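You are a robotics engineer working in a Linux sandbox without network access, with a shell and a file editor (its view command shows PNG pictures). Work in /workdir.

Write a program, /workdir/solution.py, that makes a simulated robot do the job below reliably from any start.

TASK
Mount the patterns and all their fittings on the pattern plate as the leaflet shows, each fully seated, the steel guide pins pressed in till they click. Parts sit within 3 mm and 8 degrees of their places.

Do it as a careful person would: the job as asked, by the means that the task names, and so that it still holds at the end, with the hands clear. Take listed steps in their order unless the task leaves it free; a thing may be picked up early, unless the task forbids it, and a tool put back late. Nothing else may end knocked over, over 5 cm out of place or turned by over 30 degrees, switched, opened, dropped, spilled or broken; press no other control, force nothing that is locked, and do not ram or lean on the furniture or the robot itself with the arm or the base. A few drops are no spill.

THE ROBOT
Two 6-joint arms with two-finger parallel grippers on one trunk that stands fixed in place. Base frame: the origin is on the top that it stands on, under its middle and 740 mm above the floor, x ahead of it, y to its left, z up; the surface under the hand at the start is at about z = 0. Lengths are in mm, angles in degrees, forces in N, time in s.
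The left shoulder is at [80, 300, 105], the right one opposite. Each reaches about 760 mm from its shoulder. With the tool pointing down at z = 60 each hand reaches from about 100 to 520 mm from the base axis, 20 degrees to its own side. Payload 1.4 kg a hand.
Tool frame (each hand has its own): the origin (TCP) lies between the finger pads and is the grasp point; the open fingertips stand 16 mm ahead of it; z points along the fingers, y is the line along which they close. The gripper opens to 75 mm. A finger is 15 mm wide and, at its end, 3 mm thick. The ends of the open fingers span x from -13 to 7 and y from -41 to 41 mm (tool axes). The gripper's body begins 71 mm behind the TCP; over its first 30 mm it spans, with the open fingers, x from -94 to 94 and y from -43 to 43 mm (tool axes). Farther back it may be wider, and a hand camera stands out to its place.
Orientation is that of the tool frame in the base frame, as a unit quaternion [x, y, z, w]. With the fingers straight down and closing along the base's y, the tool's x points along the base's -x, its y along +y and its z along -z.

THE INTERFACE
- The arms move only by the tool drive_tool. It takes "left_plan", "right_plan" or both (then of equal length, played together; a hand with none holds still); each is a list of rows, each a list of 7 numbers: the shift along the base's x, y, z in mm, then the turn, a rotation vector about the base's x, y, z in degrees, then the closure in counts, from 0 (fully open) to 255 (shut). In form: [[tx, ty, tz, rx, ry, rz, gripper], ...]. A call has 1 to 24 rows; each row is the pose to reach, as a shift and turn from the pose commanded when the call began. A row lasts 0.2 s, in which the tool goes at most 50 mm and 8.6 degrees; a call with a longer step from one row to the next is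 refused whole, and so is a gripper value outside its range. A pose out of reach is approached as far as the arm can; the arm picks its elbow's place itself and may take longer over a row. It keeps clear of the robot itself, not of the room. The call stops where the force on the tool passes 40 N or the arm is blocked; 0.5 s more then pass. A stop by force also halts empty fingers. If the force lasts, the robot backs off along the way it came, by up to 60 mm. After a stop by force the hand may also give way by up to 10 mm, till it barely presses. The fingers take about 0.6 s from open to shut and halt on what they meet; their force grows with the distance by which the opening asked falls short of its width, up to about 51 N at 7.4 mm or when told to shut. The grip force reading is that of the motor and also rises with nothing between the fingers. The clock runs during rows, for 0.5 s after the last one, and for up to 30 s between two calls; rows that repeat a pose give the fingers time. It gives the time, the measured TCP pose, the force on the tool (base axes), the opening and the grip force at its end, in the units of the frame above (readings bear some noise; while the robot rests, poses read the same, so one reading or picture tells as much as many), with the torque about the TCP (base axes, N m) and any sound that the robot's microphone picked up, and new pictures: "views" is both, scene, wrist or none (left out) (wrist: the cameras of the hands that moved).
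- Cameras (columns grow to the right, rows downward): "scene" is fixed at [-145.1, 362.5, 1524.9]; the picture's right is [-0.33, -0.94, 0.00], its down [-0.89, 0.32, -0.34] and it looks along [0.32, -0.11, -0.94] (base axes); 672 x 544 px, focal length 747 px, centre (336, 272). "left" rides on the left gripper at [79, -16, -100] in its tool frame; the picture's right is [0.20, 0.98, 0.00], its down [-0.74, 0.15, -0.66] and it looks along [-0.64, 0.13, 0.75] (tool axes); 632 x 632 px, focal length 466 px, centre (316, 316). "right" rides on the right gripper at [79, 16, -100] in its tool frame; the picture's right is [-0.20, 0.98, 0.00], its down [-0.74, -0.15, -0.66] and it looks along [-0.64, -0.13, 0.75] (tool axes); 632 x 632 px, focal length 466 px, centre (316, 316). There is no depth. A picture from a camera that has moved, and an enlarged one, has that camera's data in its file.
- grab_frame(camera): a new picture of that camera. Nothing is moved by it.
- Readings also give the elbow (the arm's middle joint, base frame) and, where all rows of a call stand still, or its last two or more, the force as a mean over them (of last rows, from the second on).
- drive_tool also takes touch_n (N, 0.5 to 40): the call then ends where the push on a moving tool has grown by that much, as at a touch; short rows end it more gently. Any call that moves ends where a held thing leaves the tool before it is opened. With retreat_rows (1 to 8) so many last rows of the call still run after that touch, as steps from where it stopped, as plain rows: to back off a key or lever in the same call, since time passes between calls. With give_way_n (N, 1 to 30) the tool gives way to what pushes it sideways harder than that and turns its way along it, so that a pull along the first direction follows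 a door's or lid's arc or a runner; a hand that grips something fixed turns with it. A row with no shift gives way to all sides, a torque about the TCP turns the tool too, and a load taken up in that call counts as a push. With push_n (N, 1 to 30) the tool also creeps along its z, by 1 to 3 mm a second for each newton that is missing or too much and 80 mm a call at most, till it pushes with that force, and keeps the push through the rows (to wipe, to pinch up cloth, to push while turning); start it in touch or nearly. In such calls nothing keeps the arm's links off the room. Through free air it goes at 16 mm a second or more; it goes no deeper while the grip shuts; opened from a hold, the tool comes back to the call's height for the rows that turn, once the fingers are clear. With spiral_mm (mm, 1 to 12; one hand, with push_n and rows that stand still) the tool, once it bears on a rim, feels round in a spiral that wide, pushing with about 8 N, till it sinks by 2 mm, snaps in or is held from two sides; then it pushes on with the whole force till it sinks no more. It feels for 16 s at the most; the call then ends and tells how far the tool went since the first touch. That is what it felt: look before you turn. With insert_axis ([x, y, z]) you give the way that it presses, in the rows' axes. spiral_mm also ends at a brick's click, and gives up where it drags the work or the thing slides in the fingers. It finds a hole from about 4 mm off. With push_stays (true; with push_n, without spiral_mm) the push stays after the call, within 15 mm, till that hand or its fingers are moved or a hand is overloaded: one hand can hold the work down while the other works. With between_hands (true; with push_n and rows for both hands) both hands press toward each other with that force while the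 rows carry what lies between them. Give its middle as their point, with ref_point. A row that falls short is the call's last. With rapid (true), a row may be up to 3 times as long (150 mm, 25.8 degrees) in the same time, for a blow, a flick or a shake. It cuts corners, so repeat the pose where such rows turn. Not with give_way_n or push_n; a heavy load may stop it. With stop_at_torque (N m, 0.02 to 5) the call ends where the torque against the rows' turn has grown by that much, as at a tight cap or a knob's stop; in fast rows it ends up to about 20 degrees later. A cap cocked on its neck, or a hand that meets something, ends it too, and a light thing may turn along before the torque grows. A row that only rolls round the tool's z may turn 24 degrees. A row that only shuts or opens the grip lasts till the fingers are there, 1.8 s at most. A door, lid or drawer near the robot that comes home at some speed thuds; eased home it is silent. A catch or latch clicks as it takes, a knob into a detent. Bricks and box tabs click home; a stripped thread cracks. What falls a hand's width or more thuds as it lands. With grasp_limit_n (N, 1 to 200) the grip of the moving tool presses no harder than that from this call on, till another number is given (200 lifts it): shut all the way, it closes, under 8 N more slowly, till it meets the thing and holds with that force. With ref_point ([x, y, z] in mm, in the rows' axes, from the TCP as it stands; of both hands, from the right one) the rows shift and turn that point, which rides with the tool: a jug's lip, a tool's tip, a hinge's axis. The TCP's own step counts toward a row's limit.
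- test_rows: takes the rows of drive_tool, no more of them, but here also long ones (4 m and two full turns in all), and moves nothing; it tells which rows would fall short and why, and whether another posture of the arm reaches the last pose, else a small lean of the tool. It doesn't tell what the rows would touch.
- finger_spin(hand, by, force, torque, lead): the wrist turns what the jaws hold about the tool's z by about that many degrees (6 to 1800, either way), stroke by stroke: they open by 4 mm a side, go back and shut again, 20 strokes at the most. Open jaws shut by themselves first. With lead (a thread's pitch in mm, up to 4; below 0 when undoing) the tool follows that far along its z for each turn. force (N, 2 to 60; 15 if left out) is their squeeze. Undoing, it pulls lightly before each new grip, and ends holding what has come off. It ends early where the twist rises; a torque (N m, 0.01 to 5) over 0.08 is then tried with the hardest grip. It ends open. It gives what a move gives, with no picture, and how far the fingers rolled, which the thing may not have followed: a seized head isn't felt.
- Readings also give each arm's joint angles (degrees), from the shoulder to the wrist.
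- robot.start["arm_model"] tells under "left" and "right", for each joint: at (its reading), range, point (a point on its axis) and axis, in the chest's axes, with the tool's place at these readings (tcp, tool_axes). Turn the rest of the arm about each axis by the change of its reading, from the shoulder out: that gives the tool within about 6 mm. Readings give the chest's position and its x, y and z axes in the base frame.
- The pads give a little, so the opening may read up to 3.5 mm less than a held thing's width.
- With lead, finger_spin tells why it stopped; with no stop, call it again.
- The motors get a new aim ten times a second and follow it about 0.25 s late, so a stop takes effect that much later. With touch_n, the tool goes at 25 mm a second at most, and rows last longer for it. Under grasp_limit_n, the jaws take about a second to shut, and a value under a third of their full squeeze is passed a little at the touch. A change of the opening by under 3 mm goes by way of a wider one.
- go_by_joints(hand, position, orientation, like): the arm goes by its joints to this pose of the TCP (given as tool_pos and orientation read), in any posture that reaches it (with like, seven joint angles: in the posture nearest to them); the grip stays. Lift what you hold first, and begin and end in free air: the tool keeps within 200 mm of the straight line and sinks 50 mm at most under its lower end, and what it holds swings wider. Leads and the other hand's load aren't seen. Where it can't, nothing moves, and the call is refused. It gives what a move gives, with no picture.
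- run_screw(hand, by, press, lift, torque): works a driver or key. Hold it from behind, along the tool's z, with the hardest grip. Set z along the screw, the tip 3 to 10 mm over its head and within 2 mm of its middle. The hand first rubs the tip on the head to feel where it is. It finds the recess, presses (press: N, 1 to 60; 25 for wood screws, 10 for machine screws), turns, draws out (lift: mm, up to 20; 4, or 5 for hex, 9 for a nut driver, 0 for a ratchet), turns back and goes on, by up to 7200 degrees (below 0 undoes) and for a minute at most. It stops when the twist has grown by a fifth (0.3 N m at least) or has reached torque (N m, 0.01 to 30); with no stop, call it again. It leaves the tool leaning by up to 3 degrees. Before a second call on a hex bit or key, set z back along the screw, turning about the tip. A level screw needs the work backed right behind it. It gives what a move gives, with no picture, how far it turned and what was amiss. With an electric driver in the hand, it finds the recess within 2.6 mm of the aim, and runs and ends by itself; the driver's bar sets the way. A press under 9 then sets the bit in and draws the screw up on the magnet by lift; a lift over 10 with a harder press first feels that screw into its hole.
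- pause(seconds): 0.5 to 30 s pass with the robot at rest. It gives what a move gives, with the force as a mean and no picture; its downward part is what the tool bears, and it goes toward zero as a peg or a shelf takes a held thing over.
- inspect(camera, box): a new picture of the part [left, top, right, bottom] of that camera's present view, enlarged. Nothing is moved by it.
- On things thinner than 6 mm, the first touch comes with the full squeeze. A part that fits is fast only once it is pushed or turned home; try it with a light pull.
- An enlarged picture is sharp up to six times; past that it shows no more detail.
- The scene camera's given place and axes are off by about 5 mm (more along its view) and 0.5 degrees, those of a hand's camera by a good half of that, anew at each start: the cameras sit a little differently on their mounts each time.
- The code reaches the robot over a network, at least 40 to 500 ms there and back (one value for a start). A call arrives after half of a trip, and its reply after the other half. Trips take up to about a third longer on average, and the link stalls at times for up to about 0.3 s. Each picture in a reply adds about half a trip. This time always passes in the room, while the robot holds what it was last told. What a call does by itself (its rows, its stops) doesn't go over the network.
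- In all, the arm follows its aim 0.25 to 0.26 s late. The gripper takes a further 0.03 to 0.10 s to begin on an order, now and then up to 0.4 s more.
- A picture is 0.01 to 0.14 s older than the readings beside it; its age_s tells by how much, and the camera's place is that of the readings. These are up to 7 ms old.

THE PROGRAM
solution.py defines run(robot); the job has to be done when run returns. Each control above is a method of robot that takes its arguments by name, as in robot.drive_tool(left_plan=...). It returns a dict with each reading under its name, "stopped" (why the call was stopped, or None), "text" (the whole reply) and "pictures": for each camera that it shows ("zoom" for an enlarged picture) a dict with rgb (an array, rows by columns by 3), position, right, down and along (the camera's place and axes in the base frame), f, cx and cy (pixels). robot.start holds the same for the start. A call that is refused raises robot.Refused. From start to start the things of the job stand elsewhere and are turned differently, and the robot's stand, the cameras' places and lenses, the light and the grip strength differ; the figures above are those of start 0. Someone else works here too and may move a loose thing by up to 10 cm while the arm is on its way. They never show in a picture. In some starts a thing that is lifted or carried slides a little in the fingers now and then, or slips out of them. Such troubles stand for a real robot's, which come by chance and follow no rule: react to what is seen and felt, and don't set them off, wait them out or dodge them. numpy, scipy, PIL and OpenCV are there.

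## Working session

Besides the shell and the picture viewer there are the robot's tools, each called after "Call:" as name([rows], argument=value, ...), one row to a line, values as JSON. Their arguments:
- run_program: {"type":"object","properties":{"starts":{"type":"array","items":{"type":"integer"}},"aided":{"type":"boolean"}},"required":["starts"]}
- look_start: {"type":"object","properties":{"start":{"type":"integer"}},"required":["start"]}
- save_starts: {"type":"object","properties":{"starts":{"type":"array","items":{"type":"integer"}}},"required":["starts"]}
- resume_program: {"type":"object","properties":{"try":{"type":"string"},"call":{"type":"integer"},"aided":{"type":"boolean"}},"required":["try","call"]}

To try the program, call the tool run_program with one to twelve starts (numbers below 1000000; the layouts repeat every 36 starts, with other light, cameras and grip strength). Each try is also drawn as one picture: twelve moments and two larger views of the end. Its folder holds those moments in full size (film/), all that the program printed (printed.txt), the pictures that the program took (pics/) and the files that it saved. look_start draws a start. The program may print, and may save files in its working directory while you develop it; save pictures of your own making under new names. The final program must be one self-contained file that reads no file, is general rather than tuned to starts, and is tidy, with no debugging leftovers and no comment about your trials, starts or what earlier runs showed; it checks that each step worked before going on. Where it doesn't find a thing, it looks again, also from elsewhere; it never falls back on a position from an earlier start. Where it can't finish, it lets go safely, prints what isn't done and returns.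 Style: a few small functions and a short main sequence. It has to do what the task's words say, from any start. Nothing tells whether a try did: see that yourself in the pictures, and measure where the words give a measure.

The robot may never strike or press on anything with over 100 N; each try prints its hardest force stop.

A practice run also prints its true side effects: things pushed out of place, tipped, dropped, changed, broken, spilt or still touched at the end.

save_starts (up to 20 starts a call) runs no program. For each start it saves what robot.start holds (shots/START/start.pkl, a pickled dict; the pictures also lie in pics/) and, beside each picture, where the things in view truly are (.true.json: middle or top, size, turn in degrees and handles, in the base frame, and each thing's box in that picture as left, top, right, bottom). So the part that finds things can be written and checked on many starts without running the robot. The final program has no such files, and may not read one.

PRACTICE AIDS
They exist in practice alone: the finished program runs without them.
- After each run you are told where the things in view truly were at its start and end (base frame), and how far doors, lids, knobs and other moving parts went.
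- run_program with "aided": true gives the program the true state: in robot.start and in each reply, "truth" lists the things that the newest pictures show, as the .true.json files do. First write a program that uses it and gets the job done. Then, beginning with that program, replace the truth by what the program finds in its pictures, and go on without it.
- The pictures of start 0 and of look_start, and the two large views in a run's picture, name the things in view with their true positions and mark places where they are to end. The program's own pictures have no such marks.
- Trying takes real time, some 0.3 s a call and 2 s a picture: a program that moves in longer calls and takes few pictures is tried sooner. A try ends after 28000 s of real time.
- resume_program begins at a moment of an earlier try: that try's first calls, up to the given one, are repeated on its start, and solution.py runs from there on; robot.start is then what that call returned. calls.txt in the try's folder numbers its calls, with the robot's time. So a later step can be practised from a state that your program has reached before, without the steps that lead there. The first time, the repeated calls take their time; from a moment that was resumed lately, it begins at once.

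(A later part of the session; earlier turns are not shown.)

```bash
cd /workdir; cat src/a_geom.py src/b_shapes.py src/c_vision.py
```

```text
"""Mount the patterns and their fittings on the pattern plate, in the leaflet's order.

Lengths are in mm and angles in degrees. A pose is a 4 x 4 matrix; joints are
(yaw, shoulder, elbow, wrist pitch, wrist swing, roll).
"""
from collections import Counter
from contextlib import suppress
from dataclasses import dataclass, replace
from functools import cache, cached_property
from itertools import chain, islice, product

import cv2
import numpy as np
from numpy.linalg import inv, norm
from scipy.optimize import least_squares
from scipy.spatial import ConvexHull
from scipy.spatial.transform import Rotation

# ---------------------------------------------------------------- geometry

X, Y, Z = 0, 1, 2


def rot(axis, degrees):
    """Rotation matrices about one axis, for any array of angles."""
    angle = np.radians(degrees)
    i, j = (axis + 1) % 3, (axis + 2) % 3
    R = np.zeros(np.shape(angle) + (3, 3))
    R[..., axis, axis] = 1
    R[..., i, i] = R[..., j, j] = np.cos(angle)
    R[..., j, i], R[..., i, j] = np.sin(angle), -np.sin(angle)
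    return R


def pose(p=(0, 0, 0), R=np.eye(3)):
    T = np.zeros(np.broadcast_shapes(np.shape(R)[:-2], np.shape(p)[:-1]) + (4, 4))
    T[..., :3, :3], T[..., :3, 3], T[..., 3, 3] = R, p, 1
    return T


def flat(x, y, z=0, yaw=0):
    return pose((x, y, z), rot(Z, yaw))


def lifted(T, dz):
    return pose(np.multiply.outer(dz, (0, 0, 1))) @ T


def apply(T, points):
    return np.asarray(points, float) @ np.swapaxes(T[..., :3, :3], -1, -2) + T[..., None, :3, 3]


def twist(d):
    """The pose of a shift and a rotation vector."""
    d = np.asarray(d, float)
    turns = Rotation.from_rotvec(d[..., 3:].reshape(-1, 3), degrees=True).as_matrix()
    return pose(d[..., :3], turns.reshape(d.shape[:-1] + (3, 3)))


def untwist(T):
    return np.concatenate([T[..., :3, 3], Rotation.from_matrix(T[..., :3, :3]).as_rotvec(degrees=True)], -1)


def gap(A, B):
    """Shift and turn from pose A to pose B, in the axes they are given in."""
    return untwist(pose(B[..., :3, 3] - A[..., :3, 3], B[..., :3, :3] @ np.swapaxes(A[..., :3, :3], -1, -2)))


def yaw_of(T):
    return np.degrees(np.arctan2(T[0, 1] * -1, T[1, 1]))


# -------------------------------------------------------------- kinematics

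SHOULDER, UPPER_ARM, FOREARM, WRIST, HAND = (20, 0, 105), 264, (-60, 0, 245), 74, (44, 0, 166.3)


def links(q):
    """Poses of upper arm, forearm, wrist and tool in the frame of an arm's foot."""
    q = np.asarray(q, float)
    upper = pose(R=rot(Z, q[..., 0])) @ pose(SHOULDER, rot(Y, q[..., 1]))
    fore = upper @ pose((0, 0, UPPER_ARM), rot(Y, q[..., 2]))
    wrist = fore @ pose(FOREARM, rot(Y, q[..., 3]))
    return upper, fore, wrist, wrist @ pose((0, 0, WRIST), rot(X, q[..., 4]) @ rot(Z, q[..., 5])) @ pose(HAND)


def joints_for(T):
    """Joints that put the tool at T, in the frame of an arm's foot; NaN where it is too far."""
    R = T[..., :3, :3]
    w = T[..., :3, 3] - R @ HAND
    yaw = np.degrees(np.arctan2(w[..., 1], w[..., 0]))
    M = rot(Z, -yaw) @ R
    pitch = np.arctan2(M[..., 0, 2], M[..., 2, 2]) % (2 * np.pi)
    r = np.hypot(w[..., 0], w[..., 1]) - SHOULDER[0] - WRIST * np.sin(pitch)
    z = w[..., 2] - SHOULDER[2] - WRIST * np.cos(pitch)
    fore = norm(FOREARM)
    cosine = (r * r + z * z - UPPER_ARM ** 2 - fore ** 2) / (2 * UPPER_ARM * fore)
    bend = np.arccos(np.where(abs(cosine) < 1, cosine, np.nan))
    shoulder = np.arctan2(r, z) - np.arctan2(fore * np.sin(bend), UPPER_ARM + fore * np.cos(bend))
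    elbow = bend + np.arctan2(-FOREARM[0], FOREARM[2])
    swing, roll = np.arcsin(np.clip(-M[..., 1, 2], -1, 1)), np.arctan2(M[..., 1, 0], M[..., 1, 1])
    return np.degrees(np.stack([np.radians(yaw), shoulder, elbow, pitch - shoulder - elbow, swing, roll], -1))


def pointing(yaw, tilt):
    """Fingers down, leaning by tilt toward the heading yaw, and closing across it."""
    return rot(Z, yaw) @ rot(Y, 180 - np.asarray(tilt))


# ------------------------------------------------------------------ shapes

PLATE_TOP, RECESS_FLOOR, PLAY, RACK_TOP = 20, 14, 0.95, 20
RING = rot(Z, np.arange(0, 360, 10))[:, :, X]


def circle(x, y, radius, z=0):
    return RING * radius + (x, y, z)


def hull(points):
    return cv2.convexHull(points[:, :2].astype(np.float32), returnPoints=False)[:, 0]


def box(x, y, length, width, corner=0.01):
    """The four corner circles of a rounded rectangle."""
    return [(x + i * (length / 2 - corner), y + j * (width / 2 - corner), corner) for i in (-1, 1) for j in (-1, 1)]


def border(circles, grow=0):
    """The convex outline round some circles, counter-clockwise."""
    points = np.vstack([circle(x, y, r + grow) for x, y, r in circles])
    return points[hull(points)]


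def slab(circles, top, bottom=0, bevel=1):
    return np.vstack([border(circles, grow) + (0, 0, z) for grow, z in ((0, bottom), (0, top - bevel), (-bevel, top))])


def lathe(*profile):
    return np.vstack([circle(0, 0, r, z) for r, z in profile])


def arch(radius, width, bottom, top):
    half = circle(0, 0, radius)[:19]
    side = np.vstack([np.c_[half[:, X], half[:, Z], half[:, Y] + top - radius], [(-radius, 0, bottom), (radius, 0, bottom)]])
    return np.vstack([side + (0, y, 0) for y in (-width / 2, width / 2)])


def pin(colour, radius, *profile):
    peg = profile[0][1]
    return Shape(colour, [lathe(*profile), lathe((radius - 1, 0), (radius, 1), (radius, peg))], None, 0, peg)


@dataclass
class Shape:
    colour: str
    solids: list  # convex point sets, the foot at z = 0
    hole: tuple = None  # x, z and radius of the mouth of its hole
    symmetry: int = 360  # the least turn after which it looks the same; 0 if it is round
    peg: float = 0  # the length of its peg, if it is a pin

    @cached_property
    def corners(self):
        points = np.vstack(self.solids)
        return points[ConvexHull(points).vertices]

    @cached_property
    def faces(self):
        """For each solid, the planes round it."""
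        return [np.unique(ConvexHull(solid).equations.round(3), axis=0) for solid in self.solids]

    @cached_property
    def centre(self):
        return (self.corners.min(0) + self.corners.max(0)) / 2

    @cached_property
    def probes(self):
        """Its corners, and points round its foot."""
        foot = self.corners[hull(self.corners[:, :2])] * (1, 1, 0)
        return np.vstack([self.corners[::3], between(foot, *along(foot, 6))[:0 if self.peg else None]])

    @cached_property
    def stances(self):
        """Its poses at rest on a level, with its centre over the origin: upright, and for a pin lying."""
        turns = [np.eye(3)]
        if self.peg:
            (shoulder, low), (tip, high) = self.solids[0][[0, len(RING)]][:, [X, Z]]
            turns.append(rot(Y, 90 + np.degrees(np.arctan2(shoulder - tip, high - low))))
        return [pose(np.append(-(R @ self.centre)[:2], -(self.corners @ R[Z]).min()), R) for R in turns]


SHAPES = {
    "sprue base": Shape("yellow", [slab([(0, 0, 23)], 25)], (0, 25, 7), 0),
    "runner bar": Shape("yellow", [slab(box(-8.5, 0, 124, 18, 1.2), 20), slab([(53.5, 0, 17)], 23)], (53.5, 23, 7)),
    "gate block": Shape("yellow", [slab(box(0, 0, 18, 26, 1.2), 18, 0, 1.4)], None, 180),
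    "flange pattern": Shape("red", [slab([(0, 0, 26), (37, 0, 11), (-37, 0, 11)], 17.7), slab([(0, 0, 19)], 34, 18),
                                    slab([(37, 0, 7.3)], 21, 18), slab([(-37, 0, 7.3)], 21, 18)], (0, 34, 7), 180),
    "wheel pattern": Shape("red", [slab([(0, 0, 28)], 25, 0, 2), slab([(0, 0, 13)], 31, 24)], (0, 31, 7), 0),
    "bearing pattern": Shape("red", [slab(box(0, 0, 92, 36, 1.2), 16), arch(24.3, 28.8, 16, 50),
                                     slab([(36.6, 0, 7)], 20, 16), slab([(-36.6, 0, 7)], 20, 16)], None, 180),
    "lever pattern": Shape("red", [slab([(-22.5, 0, 22), (32.5, 0, 12)], 18), slab([(-22.5, 0, 17)], 31, 18),
                                   slab([(32.5, 0, 8.2)], 24.5, 18)], (-22.5, 31, 7)),
    "core print": pin("black", 6.2, (11.5, 11), (10.5, 30), (9.5, 31)),
    "sprue pin": pin("green", 6.2, (13.5, 11), (10.5, 80), (9.5, 81)),
    "riser pin": pin("blue", 6.2, (15, 11), (13.5, 53), (11, 59), (6, 61.5), (1, 62)),
    "guide pin": pin("steel", 5, (8, 12), (8, 52), (4, 64)),
    "bush": Shape("black", [slab([(0, 0, 14)], 14.5)], (0, 14.5, 5.7), 0),
    "plate": Shape("white", [slab(box(0, 0, 380, 220), PLATE_TOP, 0, 0)]),
    "rack": Shape("wood", [slab(box(0, 0, 253, 122), RACK_TOP, 0, 0)], None, 180),
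    "leaflet": Shape("white", [np.array([(147 * s, y, 263 * s) for s in (k / 20, (k + 1) / 20) for y in (-210, 210)])
                               for k in range(20)] + [slab(box(95, 0, 190, 420), 3, 0, 0)]),
}
RACK_HOLES = [(x, y, RACK_TOP) for x in (-97.5, -32.5, 32.5, 97.5) for y in (-32.5, 32.5)]
BUSHES = [(163, 83), (-163, -83)]

# Where the parts of leaflet steps 2 to 4 lie on the plate: x, y and turn.
RECESSES = [
    ("runner bar", 94.2, 0, 0), ("runner bar", -94.2, 0, 180), ("sprue base", 0, 0, 0),
    ("flange pattern", -78, 62.3, 0), ("wheel pattern", 78, 64.3, 0),
    ("bearing pattern", -78, -54.4, 0), ("lever pattern", 100.5, -58.4, 0),
    *[("gate block", x, y, 0) for x in (-78, 78) for y in (-22.7, 22.7)],
]
WANTED = Counter(kind for kind, *_ in RECESSES) + Counter({"core print": 3, "sprue pin": 1, "riser pin": 2, "guide pin": 2})


def along(polygon, step):
    """Evenly spaced places on a closed polygon: for each, its side and how far along it lies."""
    lengths = norm(np.roll(polygon, -1, 0) - polygon, axis=1) + 1e-9
    ends = np.cumsum(lengths)
    places = np.arange(step / 2, ends[-1], step)
    side = np.searchsorted(ends, places)
    return side, 1 - (ends[side] - places) / lengths[side]


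def between(polygon, side, share):
    return polygon[side] + (np.roll(polygon, -1, 0) - polygon)[side] * share[:, None]


def normals(polygon):
    """Outward normals of the sides of a counter-clockwise polygon."""
    d = (np.roll(polygon, -1, 0) - polygon)[:, :2]
    return np.c_[d[:, Y], -d[:, X]] / (norm(d, axis=1, keepdims=True) + 1e-9)


def outside(polygon, points):
    """About how far the points lie outside a convex polygon; negative inside."""
    n = normals(polygon)
    return (points[:, :2] @ n.T - (n * polygon[:, :2]).sum(1)).max(1)


def recess_edge():
    """Points round the blue recess in the plate's top, and their outward directions."""
    feet = [apply(flat(x, y, 0, turn), solid[solid[:, Z] == 0])
            for kind, x, y, turn in RECESSES for solid in SHAPES[kind].solids]
    outlines = [border([(x, y, PLAY) for x, y, _ in foot]) for foot in feet if len(foot)]
    points, outward = [], []
    for outline in outlines:
        side, share = along(outline, 3)
        p = between(outline, side, share)
        free = np.all([outside(other, p) > 2 for other in outlines if other is not outline], 0)
        points.append(p[free] + (0, 0, PLATE_TOP))
        outward.append(normals(outline)[side][free])
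    return np.vstack(points), np.pad(np.vstack(outward), ((0, 0), (0, 1)))


def rectangle_edge(x, y, length, width, z, step):
    """Points round a level rectangle, and their outward directions."""
    outline = border(box(x, y, length, width))
    side, share = along(outline, step)
    return between(outline, side, share) + (0, 0, z), np.pad(normals(outline)[side], ((0, 0), (0, 1)))


RECESS_EDGE, RECESS_OUTWARD = recess_edge()
PLATE_RIM, PLATE_OUTWARD = rectangle_edge(0, 0, 380, 220, PLATE_TOP, 3)
LETTERING = slab(box(-155, 90, 60, 6), PLATE_TOP + 1, PLATE_TOP)


@dataclass(eq=False)
class Thing:
    kind: str
    pose: np.ndarray
    floor: float = -10  # what lies below this height is sunk into something
    score: float = 0

    @property
    def shape(self):
        return SHAPES[self.kind]

    @property
    def solids(self):
        return [apply(self.pose, solid) for solid in self.shape.solids]

    @property
    def middle(self):
        return apply(self.pose, [self.shape.centre])[0]

    @property
    def corners(self):
        return apply(self.pose, self.shape.corners)


def block(xs, ys, z):
    return [(x, y, z) for x in xs for y in ys]


def gripper_solids(opening):
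    """The fingers and the body of a gripper in its tool frame, as pairs of rectangles."""
    cuts = [(16, -9, 3), (-12, -32, 8), (-59, -90, 25)]
    fingers = [[block((back, 5), (side * opening / 2, side * (opening / 2 + thick)), z) for z, back, thick in pair]
               for side in (-1, 1) for pair in (cuts[:2], cuts[1:])]
    half = max(45, opening / 2 + 32)
    return np.array(fingers + [[block((-100, 6), (-half, half), z) for z in (-59, -95)]], float)


# ------------------------------------------------------------------ vision


def tint(rgb, colour):
    """How strongly pixels show a colour: about 0 for the table, 1 or more for a part."""
    r, g, b = np.moveaxis(np.log(rgb + 8), -1, 0)
    if colour == "red":
        return (r - g - 0.3) / 0.6
    if colour == "yellow":
        return (g - b - 0.3) / 0.7
    if colour == "blue":
        return (b - r + 0.1) / 0.5
    if colour == "green":
        return (g - r + 0.1) / 0.7
    if colour == "black":
        return -r
    if colour == "wood":
        return 2 * r - b
    return g + (b - r)


class View:
    """A picture with the true pose of its camera."""

    def __init__(self, picture, camera):
        self.rgb = cv2.GaussianBlur(picture["rgb"].astype(np.float32), (0, 0), 0.7)
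        self.focal, self.centre = picture["f"], np.array([picture["cx"], picture["cy"]]) - 0.5
        self.camera = camera
        self.open = np.ones(self.rgb.shape[:2], np.uint8)

    def local(self, points):
        return (points - self.camera[:3, 3]) @ self.camera[:3, :3]

    def pixels(self, local):
        return self.centre + self.focal * local[..., :2] / np.maximum(local[..., 2:], 5)

    def project(self, points):
        return self.pixels(self.local(points))

    def ground(self, uv, z):
        """Where the rays of these pixels meet the level z."""
        rays = np.insert((np.asarray(uv) - self.centre) / self.focal, 2, 1, -1) @ self.camera[:3, :3].T
        return self.camera[:3, 3] + rays * (z - self.camera[Z, 3]) / np.minimum(rays[..., 2:], -1e-3)

    def paint(self, image, solids, value, margin=0):
        for solid in solids:
            local = self.local(solid.reshape(-1, 3))
            ahead, behind = local[local[:, Z] > 20], local[local[:, Z] <= 20, None]
            if len(ahead):
                cut = ahead + (behind - ahead) * (20 - ahead[:, Z:]) / (behind - ahead)[..., Z:]
                uv = self.pixels(np.vstack([ahead, *cut])).clip(-8000, 8000)
                corners = np.round(uv[hull(uv)] * 4).astype(np.int32)
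                cv2.fillConvexPoly(image, corners, value, shift=2)
                if margin:
                    cv2.polylines(image, [corners], True, value, 2 * margin, shift=2)
        return image


def read(image, uv, smooth=cv2.INTER_NEAREST):
    """The image's values at these pixels; 0 beyond its edge."""
    flat_uv = uv.reshape(-1, uv.shape[-2], 2).astype(np.float32)
    return cv2.remap(image, flat_uv, None, smooth).reshape(uv.shape[:-1] + image.shape[2:])


@dataclass
class Edges:
    points: np.ndarray  # in the thing's own frame
    outward: np.ndarray  # in the picture
    coloured: np.ndarray  # whether the thing's colour ends there


def part_edges(view, thing):
    """A thing's silhouette and its bore, without the rims of tops that are seen so flat that they mirror."""
    shape, eye = thing.shape, (inv(thing.pose) @ view.camera)[:3, 3]
    curves = shape.solids + ([circle(shape.hole[0], 0, shape.hole[2], shape.hole[1] - 0.5)] if shape.hole else [])
    pixels = [view.project(apply(thing.pose, curve)) for curve in curves]
    orders = [hull(uv) for uv in pixels]
    polygons = [uv[order] for uv, order in zip(pixels, orders)]
    rows = []
    for k, polygon in enumerate(polygons):
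        side, share = along(polygon, np.clip(np.ptp(polygon, axis=0).max() / 30, 1.5, 4))
        solid = k < len(shape.solids)
        free = np.ones(len(side), bool)
        for j in range(len(shape.solids) * solid):
            free &= (j == k) | (outside(polygons[j], between(polygon, side, share)) > 1)
        coloured = solid and shape.colour != "steel" and (k == 0 or shape.hole is not None or shape.symmetry > 0)
        points = between(curves[k][orders[k]], side, share)
        steepness = (eye - points)[:, Z] / norm(eye - points, axis=1)
        free &= (abs(steepness - 0.22) > 0.22) | (points[:, Z] < curves[k][:, Z].max() - 1.6)
        rows.append(np.c_[points, normals(polygon)[side], np.full(len(side), coloured)][free])
    rows = np.vstack(rows)
    rows = rows[apply(thing.pose, rows[:, :3])[:, Z] > thing.floor]
    return Edges(rows[:, :3], rows[:, 3:5], rows[:, 5] > 0)


def plate_edges(view, plate):
    """The recess and the rim of the plate's top."""
    points, outward = np.vstack([RECESS_EDGE, PLATE_RIM[::2]]), np.vstack([RECESS_OUTWARD, PLATE_OUTWARD[::2]])
    tangent = view.project(apply(plate.pose, points + outward @ rot(Z, 90))) - view.project(apply(plate.pose, points))
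    tangent /= norm(tangent, axis=1, keepdims=True) + 1e-9
    return Edges(points, np.c_[tangent[:, Y], -tangent[:, X]], np.arange(len(points)) < len(RECESS_EDGE))


def edge_offsets(view, uv, edges, colour, reach):
    """How far outward the picture's edge lies from each pixel, and whether there is one."""
    steps = np.arange(-reach - 3, reach + 3.1, 0.5)
    profile = read(view.rgb, uv[:, None] + edges.outward[:, None] * steps[:, None], cv2.INTER_LINEAR)
    light = (profile + 30) ** 2.3
    slope = 43 * norm(np.gradient(light, axis=1), axis=2) / light.mean((1, 2))[:, None]
    shade = tint(profile, colour)
    ends = np.clip((np.roll(shade, 5, 1) - np.roll(shade, -5, 1)) / 0.4, 0, 1)
    peak = (slope >= np.roll(slope, 1, 1)) & (slope >= np.roll(slope, -1, 1)) & (abs(steps) <= reach)
    worth = peak * np.minimum(slope, 4) * np.where(edges.coloured[:, None], ends, 1)
    best = (worth * np.exp(-(steps / reach) ** 2)).argmax(1).clip(1, len(steps) - 2)
    before, at, after = (slope[np.arange(len(uv)), best + k] for k in (-1, 0, 1))
    offset = steps[best] + 0.5 * np.clip((before - after) / (2 * (before - 2 * at + after) - 1e-6), -1, 1)
    return offset, worth[np.arange(len(uv)), best] > 1


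def unhidden(view, thing, others):
    """A map of where a thing's outline is hidden (0), has its own colour behind it (1), or stands out (2)."""
    others, mask = [t for t in others if t is not thing], 2 * view.open
    view.paint(mask, [solid for t in others if t.shape.colour == thing.shape.colour for solid in t.solids], 1)
    points = np.vstack([view.camera[:3, 3], np.maximum(thing.corners, (-np.inf, -np.inf, thing.floor))])
    for other in others:
        local = np.insert(apply(inv(other.pose), points), 3, 1, 1)
        view.paint(mask, [solid for solid, faces in zip(other.solids, other.shape.faces) if (local @ faces.T).min(0).max() < -2], 0)
    return cv2.erode(mask * view.open, np.ones((5, 5)), borderValue=0)


def edge_pulls(view, thing, visible, reach, axes):
    """For each visible point of a thing's outline: how a move of the thing shifts it, and where the edge lies."""
    edges = (plate_edges if thing.kind == "plate" else part_edges)(view, thing)
    points = apply(thing.pose, edges.points)
    if not len(points):
        return np.zeros((0, 10))
    uv, local = view.project(points), view.local(points)
    sight = read(visible, uv)
    edges.coloured &= sight == 2
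    offset, found = edge_offsets(view, uv, edges, "blue" if thing.kind == "plate" else thing.shape.colour, reach)
    counted = edges.coloured | (thing.shape.colour == "steel")
    pull = np.c_[edges.outward, -(edges.outward * local[:, :2]).sum(1) / local[:, Z]] * view.focal / local[:, 2:]
    pull = pull @ view.camera[:3, :3].T @ axes[:3, :3]
    rows = np.c_[pull, np.radians(np.cross(apply(inv(axes), points), pull)), offset, found & (counted | (reach < 6)),
                 counted, np.maximum(1, 0.5 * view.focal / local[:, Z])]
    return rows[(sight > 0) & (local[:, Z] > 30)]


@dataclass
class Fit:
    move: np.ndarray
    count: int  # points of the outline that lie on an edge in the picture
    misses: int  # points that should do so, but don't
    spread: np.ndarray  # covariance of shift and turn

    @property
    def share(self):
        return self.count / max(self.count + self.misses, 1)


def fit(view, things, sigma, reach, axes=None, others=()):
    """The move that puts the outlines of some things, together, onto the edges in the picture.

    sigma tells how far they may be off, as shift and turn in the frame `axes`.
    """
    axes = pose(things[0].middle) if axes is None else axes
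    masks = [unhidden(view, thing, others) for thing in things]
    prior, moved, move = np.diag(1 / np.square(sigma, dtype=float)), np.zeros(6), np.eye(4)
    for reach in [*np.geomspace(reach, 2, 2 + int(np.log2(reach))), 2]:
        rows = np.vstack([edge_pulls(view, replace(t, pose=move @ t.pose), m, reach, axes) for t, m in zip(things, masks)])
        if len(rows) < 8:
            return Fit(np.eye(4), 0, 0, inv(prior))
        J, (offset, found, counted, tolerance) = rows[:, :6], rows[:, 6:].T
        step = np.zeros(6)
        for scale in np.maximum(reach / np.array([1, 2, 3, 4, 4]), 0.6):
            weight = found / (1 + ((offset - J @ step) / scale) ** 2) ** 2 / (2 * scale) ** 2
            information = J.T @ (J * weight[:, None]) + prior
            step = np.linalg.solve(information, J.T @ (weight * offset) - prior @ moved)
        moved += step
        move = axes @ twist(moved) @ inv(axes)
    on_edge = found * (abs(offset - J @ step) < tolerance)
    return Fit(move, int(on_edge @ counted), int((1 - on_edge) @ counted), inv(information))


def best_fit(view, thing, starts, sigma, reach, axes=None, others=()):
    """The best of the fits of a thing that begin with one of some moves; of like ones the first."""
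    others, fits = [t for t in others if t is not thing], []
    for start in starts:
        found = fit(view, [replace(thing, pose=start @ thing.pose)], sigma, reach, axes, others)
        fits.append(replace(found, move=found.move @ start))
    return fits[np.argmax([f.share * min(f.count / 40, 1) - 0.03 * (k > 0) for k, f in enumerate(fits)])]


def along_sight(view, thing, distances):
    """Shifts that bring a thing nearer to the camera."""
    ray = view.camera[:3, 3] - thing.middle
    return pose(np.outer(distances, ray / norm(ray)))


def contrast(view, image, poses, inner, outer):
    """For each pose, by how much the image is higher at the inner points than at the outer ones."""
    scores = []
    for chunk in np.array_split(poses, 1 + len(poses) // 2000):
        within, beyond = (view.project(apply(chunk, points)) for points in (inner, outer))
        steps = (read(image, within) - read(image, beyond)).clip(-0.6, 0.6)
        scores.append((steps * read(view.open, within) * read(view.open, beyond)).mean(1))
    return np.concatenate(scores)


def recess_match(view, poses):
    blue = cv2.GaussianBlur(tint(view.rgb, "blue").clip(0, 1), (0, 0), 2)
    return contrast(view, blue, poses, *((RECESS_EDGE + RECESS_OUTWARD * d)[::4] for d in (-5, 6)))


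def leaflet_match(view, poses):
    slope = pose(R=rot(Y, -60.8))
    edge, outward = rectangle_edge(150, 0, 300, 420, 0, 30)
    return contrast(view, tint(view.rgb, "white"), poses, *(apply(slope, edge + outward * d) for d in (-9, 9)))


def grid(*ranges):
    """All combinations of values from the ranges, each given as first, last and step."""
    return np.stack(np.meshgrid(*[np.arange(a, b + step / 2, step) for a, b, step in ranges]), -1).reshape(-1, len(ranges))


def best_place(view, kind, match, guesses):
    """The thing at the best of some guesses (x, y, turn), refined."""
    for finer in (np.zeros((1, 3)), grid((-14, 14, 2), (-14, 14, 2), (-4, 4, 1))):
        guesses = guesses + finer
        poses = pose(np.insert(guesses[:, :2], 2, 0, 1), rot(Z, guesses[:, 2]))
        scores = match(view, poses)
        guesses = guesses[[scores.argmax()]]
    return Thing(kind, poses[scores.argmax()], score=scores.max())


def find_plate(view):
    """The plate's rough pose, sought round the blue in the picture."""
    places = np.insert(grid((150, 620, 8), (-600, 600, 8)), 2, PLATE_TOP, 1)
    blue = read(tint(view.rgb, "blue") * view.open, view.project(places))
    places = places[np.argsort(-blue)[:500], :2]
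    return best_place(view, "plate", recess_match, np.array([(x, y, yaw) for x, y in places for yaw in range(0, 360, 5)]))


def find_leaflet(view):
    return best_place(view, "leaflet", leaflet_match, grid((450, 750, 12), (-600, 600, 12), (-24, 24, 4)))


def find_table(view):
    """How far the wooden top reaches: lowest and highest x and y."""
    xs, ys = np.arange(-400, 1300, 10), np.arange(-1400, 1400, 10)
    uv = view.project(np.stack(np.broadcast_arrays(xs[:, None], ys, 0), -1))
    chroma = np.diff(np.log(read(view.rgb, uv) + 8), axis=2)
    near = chroma[(xs > 0) & (xs < 500)][:, abs(ys) < 400].reshape(-1, 2)
    wood = norm(chroma - np.median(near[near.sum(1) < -0.25], 0), axis=2) < 0.11
    wood = cv2.morphologyEx(wood.astype(np.uint8), cv2.MORPH_OPEN, np.ones((3, 3)))
    spans = [values[wood.sum(axis) > 18] for values, axis in ((xs, 1), (ys, 0))]
    return np.array([max(np.split(span, 1 + np.flatnonzero(np.diff(span) > 250)), key=len)[[0, -1]] for span in spans]).T
```

```bash
cd /workdir; cat src/d_arm.py src/e_room.py
```

```text
# -------------------------------------------------------------------- arms

STIFFNESS = np.array([1.4, 1.4, 1.4, 0.175, 0.175, 0.175])  # of the joints, in N m per degree
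TREMBLE = np.array([0.5, 1.2, -1.7, 1.1, 0.6, 0.6])  # a swing of the aim that breaks their friction
TUCKED = np.array([0, -20, 85, 70, 0, 0])
FOLDED = np.array([0, -30, 75, 75, 0, 0])
SAFE_FOLD, MOST_FOLD = 163, 188  # between these, the hand may or may not meet its own arm
WIDE_OPEN = 75
RANDOM = np.random.default_rng(0)


class Failure(Exception):
    """A step did not work; it may be tried again."""


class OutOfReach(Failure):
    """A move ended early, at a joint's limit or close to the robot's own body."""


def camera_pose(picture):
    axes = np.array([picture["right"], picture["down"], picture["along"]]).T
    return pose(picture["position"], Rotation.from_matrix(axes).as_matrix())


def column(x, y, radius, bottom, top):
    return lathe((radius, bottom), (radius, top))[::3] + (x, y, 0)


def fold(q):
    """How far the hand is folded back toward its own arm."""
    return q[..., 2] + 0.42 * q[..., 3] + 9 * np.cos(np.radians(q[..., 5]))


class Arm:
    """One arm, with the errors of its foot, its joints and its camera mount as far as they are known."""

    def __init__(self, robot, name):
        self.robot, self.name = robot, name
        self.side = 1 if name == "left" else -1
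        self.foot = pose((60, 300 * self.side, 0))
        self.low = np.array([-160 - 12 * self.side, -88, 24, -87, -87, -117])
        self.high = np.array([160 - 12 * self.side, 116, 173, 87, 87, 117])
        self.shunned = []  # joint settings of moves that have not worked
        model = robot.start["arm_model"][name]
        tool = pose(np.add(model["tcp"], robot.start["chest position"]), np.transpose(model["tool_axes"]))
        self.lens = robot.start["pictures"][name]
        self.mount = twist(untwist(inv(tool) @ camera_pose(self.lens)))
        self.errors = np.zeros(18)
        self.note(robot.start)
        self.aim, self.rest, self.opening = self.q, self.q, WIDE_OPEN
        self.held = None  # the thing in the hand
        self.taken = self.hold = np.eye(4)  # its pose in the tool frame: as it was taken, and as last seen
        self.proof = 0  # on how many points of its outline that rests

    def note(self, reply):
        a, s = reply[self.name + "_joint angles"], self.side
        self.q = np.array([-s * a[0], a[1], a[3], a[4], s * (90 - a[5]), -s * a[6]])
        self.refine(pose(reply[self.name + "_tool_pos"], links(self.q)[3][:3, :3]))
        self.width = reply[self.name + "_grip_width"]
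        self.reply = reply

    def refine(self, tool):
        """Work out the joints from a reading of the tool's pose, which is finer than their own."""
        q = joints_for(inv(self.foot) @ tool)
        self.q = self.q if np.isnan(q).any() else q

    def frames(self, q, errors=None):
        errors = self.errors if errors is None else errors
        return [self.foot @ twist(errors[:6]) @ T for T in links(q + errors[6:12])]

    def tool(self, q=None):
        return self.frames(self.q if q is None else q)[3]

    def camera(self, q, errors=None):
        errors = self.errors if errors is None else errors
        return self.frames(q, errors)[3] @ self.mount @ twist(errors[12:])

    def joints(self, T, spare=3):
        """Joint readings at which the tool is truly at T; NaN where it can't be."""
        q = joints_for(inv(self.foot @ twist(self.errors[:6])) @ T) - self.errors[6:12]
        return np.where((self.leeway(q) > spare).all(-1, keepdims=True), q, np.nan)

    def leeway(self, q):
        """How far each joint is from its limit, then how far the fold is, and the wrist from the foot's axis."""
        wrist = np.sin(np.radians(np.cumsum(q[..., 1:4], -1) - (0, 13.8, 0))) @ (UPPER_ARM, norm(FOREARM), WRIST)
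        return np.concatenate([np.minimum(q - self.low, self.high - q), np.stack([MOST_FOLD - fold(q), (wrist - 15) / 3], -1)], -1)

    def strain(self, point):
        """How far a point lies from the middle of the arm's reach."""
        return 0 if point is None else abs(norm((point - self.foot[:3, 3])[:2]) - 300)

    def above(self, T, height, straight=15):
        """A tool pose over T: straight up at first, then drawn back if the hand leans, and eased if the wrist is at its end."""
        T = pose(T[..., :3, Z] * (1, 1, 0) * -0.6 * max(height - straight, 0) + (0, 0, height)) @ T
        q = np.nan_to_num(joints_for(inv(self.foot @ twist(self.errors[:6])) @ T) - self.errors[6:12])
        ease = np.clip(3 * (q[..., 3] - self.high[3] + 4.5), 0, 0.6 * height)
        return pose(T[..., :3, 3], rot(Z, q[..., 0]) @ rot(Y, -ease) @ rot(Z, -q[..., 0]) @ T[..., :3, :3])

    def may_fold(self, way, spare):
        """Ask the robot whether the arm can go through these joint settings, with its elbow bent a little more."""
        way = way * (0, 1, 1, 1, 1, 1) + (self.aim[0], 0, spare, 0, 0, 0)
        corners = np.array([self.aim, way[0]])
        lead = [corners[0], *(corners - (0, 0, 0, 15, 0, 0) - np.outer(corners[:, 2] > 100, (0, 0, 20, 0, 0, 0))), way[0]]
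        rows = np.vstack([blend(lead, np.r_[0.5, np.linspace(1, 2, 15), 2.4, 2.8]), way])
        with suppress(self.robot.Refused):
            return "fall short" not in self.robot.test_rows(**self.rows(rows))["text"]
        return False

    def rows(self, path):
        closure = np.clip(3.4 * (WIDE_OPEN - self.opening), 0, 255)
        return {self.name + "_plan": np.c_[gap(links(self.aim)[3], links(path)[3]), np.full(len(path), closure)].tolist()}

    def solids(self, q):
        """Rough solids round the arm, for what it hides and what it may bump; all but the last four are its upper arm."""
        upper, fore, wrist, tool = self.frames(q)
        return [*(apply(upper, column(0, 0, 46, z, z + 58)) for z in range(-45, 300, 58)), apply(fore, column(-35, 0, 62, -35, 270)),
                apply(wrist, column(0, 0, 50, -30, 95)), apply(tool, column(-44, 0, 36, -200, -95)),
                apply(tool, column(88, -18 * self.side, 20, -132, -96))]

    def drive(self, path):
        """Send the joints through the path, a row for each entry."""
        for first in range(0, len(path), 24):
            rows = path[first:first + 24]
            try:
                self.note(self.robot.drive_tool(**self.rows(rows)))
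            except self.robot.Refused as refusal:
                raise Failure("the robot refused a move") from refusal
            stopped, short = self.reply["stopped"], "out of reach" in self.reply["text"]
            self.aim = self.q if stopped or short else rows[-1]
            if self.held and (self.width < 6 or "left the tool" in str(stopped)):
                raise Failure("it slipped out of the fingers")
            if short:
                raise OutOfReach("the hand can't reach there")
            if stopped and "left the tool" not in stopped:
                raise Failure("the arm met something")

    def follow(self, *legs, speed=40, rest=2):
        """Run along joint paths one after the other, easing in and out of each."""
        rows, start = [], self.aim
        for leg in legs:
            leg = np.vstack([start, leg])
            dense = blend(leg, np.linspace(0, len(leg) - 1, 200))
            T = links(dense)[3]
            steps = gap(T[:-1], T[1:])
            loads = [norm(steps[:, :3], axis=1) / speed, norm(steps[:, 3:], axis=1) / 7, abs(np.diff(dense, axis=0)).max(1) / 7]
            effort = np.cumsum(np.r_[0, np.max(loads, 0) + 1e-6])
            ramp = np.arange(int(effort[-1] + 1.2) + (2 if effort[-1] > 1 else 0))
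            pace = np.minimum(np.minimum(ramp, ramp[::-1]) + 1, 3)
            rows.append(blend(dense, np.interp(np.cumsum(pace) / pace.sum() * effort[-1], effort, np.arange(200))))
            start = leg[-1]
        self.drive(np.vstack(rows + [start] * rest))

    def line(self, T, shares):
        """Joints on the straight way from the aim to T."""
        here = self.tool(self.aim)
        steps = gap(here, T) * shares[:, None]
        path = self.joints(pose(here[:3, 3] + steps[:, :3], twist(steps)[:, :3, :3] @ here[:3, :3]), 0)
        if np.isnan(path).any():
            raise OutOfReach("the hand can't reach there")
        return path

    def glide(self, *poses):
        """Move the tool straight through some poses."""
        for T in poses:
            self.follow(self.line(T, np.linspace(0.2, 1, 5)), rest=0)

    def withdraw(self):
        """Lift the tool a little: straight up where the arm can, else by folding it."""
        try:
            self.glide(lifted(self.tool(), 30))
        except Failure:
            self.follow(self.q + (TUCKED - self.q) * (0, 0.12, 0.04, 0.06, 0, 0))

    def creep(self, T, moving=3, strong=2, fading=10):
        """Move the tool to T over some rows, with a tremble that is strong at first and then fades."""
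        rows = np.arange(strong + fading)
        swing = (-1) ** rows * np.interp(rows, (strong, rows[-1]), (1, 0))
        for size in (1, 0.5, 0.2):
            with suppress(OutOfReach):
                return self.drive(self.line(T, np.minimum((rows + 1) / moving, 1)) + np.outer(size * swing, TREMBLE))
        raise OutOfReach("the hand can't reach there")

    def settle(self, T, tolerance, tries=3):
        """Creep to T in free air, and learn from where the arm comes to rest how far it sags."""
        for _ in range(tries):
            self.creep(T)
            miss = gap(self.tool(), T)
            print("      settle", miss)  #DBG
            self.aim = self.aim + (self.q - self.aim) * (0.9 if norm(miss[:3]) > 2 else 0.6)
            if norm(miss[:3] * (1, 1, 0.7)) < tolerance:
                return

    def pressing(self, T, point, force):
        """The aim with which the tool, held up at T, presses straight down at a point."""
        q = self.joints(T, 0)
        levers = (apply(self.tool(q + 0.01 * np.eye(6)) @ inv(T), [point])[:, 0, Z] - point[Z]) / np.radians(10)
        return self.tool(q - force * levers / STIFFNESS)

    def grip(self, opening):
        self.opening = opening
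        self.drive(np.array([self.aim] * 2))

    def blank_view(self, q):
        """What the open hand's camera would have before it with these joints, but for the picture."""
        view = View(self.lens, self.camera(q))
        view.paint(view.open, apply(self.tool(q), gripper_solids(WIDE_OPEN)), 0)
        return view

    def look(self, others=()):
        """A picture of the hand's camera, in which the robot itself is masked."""
        picture = self.robot.grab_frame(camera=self.name)["pictures"][self.name]
        self.refine(camera_pose(picture) @ inv(self.mount))
        view = View(picture, self.camera(self.q))
        view.arm, view.q = self, self.q
        if self.held:
            self.held.pose = self.tool() @ self.hold
        view.paint(view.open, apply(self.tool(), gripper_solids(self.width)), 0, 3)
        view.paint(view.open, self.solids(self.q)[:-4] + list(others), 0)
        return view


def blend(path, at):
    """Points of a path at fractional indices."""
    return np.stack([np.interp(at, np.arange(len(path)), values) for values in np.transpose(path)], -1)


# --------------------------------------------------------------- obstacles

MAP_CORNER, MAP_SIZE = np.array([-400, -1000]), (2000, 1400)
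MAST = [column(0, 0, 55, 0, 50), column(0, 0, 42, 50, 130)] + [column(-20 * k, 0, 32, 100 + 54 * k, 170 + 60 * k) for k in range(11)]
FEET = [column(60, y, *size) for y in (300, -300) for size in ((38, 0, 60), (48, 60, 150))]
SOLES = [slab(box(60, y, 72, 200), 2) for y in (300, -300)]


def surface(solid, step):
    """Points on the sides of a solid that is given as two rectangles."""
    rings = []
    for share in np.linspace(0, 1, 2 + int(norm(solid[0] - solid[1], axis=1).min() / step)):
        ring = (solid[0] + share * (solid[1] - solid[0]))[[0, 1, 3, 2]]
        rings += [ring, between(ring, *along(ring, step))]
    return np.vstack(rings)


def gripper_probes(opening):
    """Points on the fingertips, and on the rest of the gripper."""
    solids = gripper_solids(opening)
    underside = np.insert(grid((-90, 0, 15), (-40, 40, 16)), 2, -59, 1)
    return np.vstack([surface(s, 5) for s in solids[[0, 2]]]), np.vstack([surface(s, 14) for s in solids[[1, 3, 4]]] + [underside])


class Room:
    """The heights of all that stands on the table, and of the underside of what hangs over it."""

    def __init__(self, solids, hanging=()):
        self.solids = sorted(solids, key=lambda s: s[:, Z].max())
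        self.hanging, self.maps = sorted(hanging, key=lambda s: -s[:, Z].min()), {}

    def levels(self, margin, rise):
        if (margin, rise) not in self.maps:
            floor, ceiling = self.maps[margin, rise] = [np.full(MAP_SIZE, z, np.int16) for z in (min(rise, 8), 5000)]
            marks = [(floor, s, s[:, Z].max() + rise + 0.99) for s in self.solids] + [(ceiling, s, s[:, Z].min() - margin) for s in self.hanging]
            for levels, solid, z in marks:
                corners = np.round((solid[hull(solid[:, :2]), :2] - MAP_CORNER) * 4).astype(np.int32)
                cv2.fillConvexPoly(levels, corners, int(z), shift=2)
                cv2.polylines(levels, [corners], True, int(z), int(2 * margin), shift=2)
        return self.maps[margin, rise]

    def headroom(self, points, margin, rise):
        """How far each set of points is from coming too near: by a margin to the sides, or by a rise above anything."""
        cells = (np.nan_to_num(points[..., :2]) - MAP_CORNER + 0.5).astype(int).clip(0, (MAP_SIZE[1] - 1, MAP_SIZE[0] - 1))
        floor, ceiling = (levels[cells[..., Y], cells[..., X]] for levels in self.levels(margin, rise))
        return np.minimum(points[..., Z] - floor, ceiling - points[..., Z]).min(-1)

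    def clear(self, points, margin, rise=None):
        return self.headroom(points, margin, margin if rise is None else rise) >= 0

    def admits(self, arm, q, opening, margin, load=None, rise=None):
        """For each set of joints, whether the arm and its load (points in the tool frame) keep the margin."""
        good = ~np.isnan(q).any(-1)
        tips, rest = gripper_probes(opening)
        for points, extra, above_all in ((tips, 0, rise), (load, 0, rise), (rest, 2, None)):
            if points is not None and good.any():
                good[good] = self.clear(apply(arm.tool(q[good]), points), margin + extra, above_all)
        if good.any():
            good[good] = self.clear(np.concatenate(arm.solids(q[good])[-4:], -2), margin + 2)
        return good


def routes(arm, start, goal):
    """Joint paths from start to goal, the low ones first and then ever higher and wider ones."""
    def raised(q, share):
        return q + share * (TUCKED - q) * (0, 1, 1, 1, 0.5, 0)

    yield [goal]
    ends = arm.tool(np.array([start, goal]))
    for rise in (0, 20, 45, 80):
        yield [*arm.joints(lifted(ends, ends[:, Z, 3].max() + rise - ends[:, Z, 3])), goal]
    for share in (0.1, 0.2, 0.35, 0.6, 1):
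        yield [raised((start + goal) / 2, share), goal]
        yield [raised(start, share), raised(goal, share), goal]
    for _ in range(40):
        yield [raised(q, RANDOM.uniform(0.1, 1)) + RANDOM.normal(0, (8, 8, 8, 8, 20, 20)) for q in (start, goal)] + [goal]


def find_route(arm, room, goal, load=None):
    """The corners of a path that keeps well clear of everything once it has left its ends."""
    for margin, leeway in ((16, 5), (8, 5), (3, 5), (8, 30), (8, 70)):
        for route in routes(arm, arm.q, goal):
            corners = np.vstack([arm.q, route])
            if not (arm.leeway(corners[1:-1]) > 0).all() or (fold(corners[1:-1]) > SAFE_FOLD).any():
                continue
            lengths = np.r_[0, np.cumsum(abs(np.diff(corners, axis=0)) @ (9, 8, 6, 4, 3, 1.5) + 1)]
            path = blend(corners, np.interp(np.arange(0, lengths[-1], 18), lengths, np.arange(len(corners))))
            if fold(path).max() > max(SAFE_FOLD, *fold(corners)) + 0.5:
                continue
            place = arm.tool(path)[:, :3, 3]
            gone, left = norm(place - place[0], axis=1), norm(place - place[-1], axis=1)
            checked = ((gone > leeway) | (place[:, Z] < place[0, Z] - 5)) & (left > 5)
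            near = np.minimum(gone, left) < 30
            if room.admits(arm, path[checked & ~near], arm.opening, margin, load).all() \
                    and room.admits(arm, path[checked & near], arm.opening, 2, load).all():
                return corners[1:]
    raise Failure("no free way for the arm")
```

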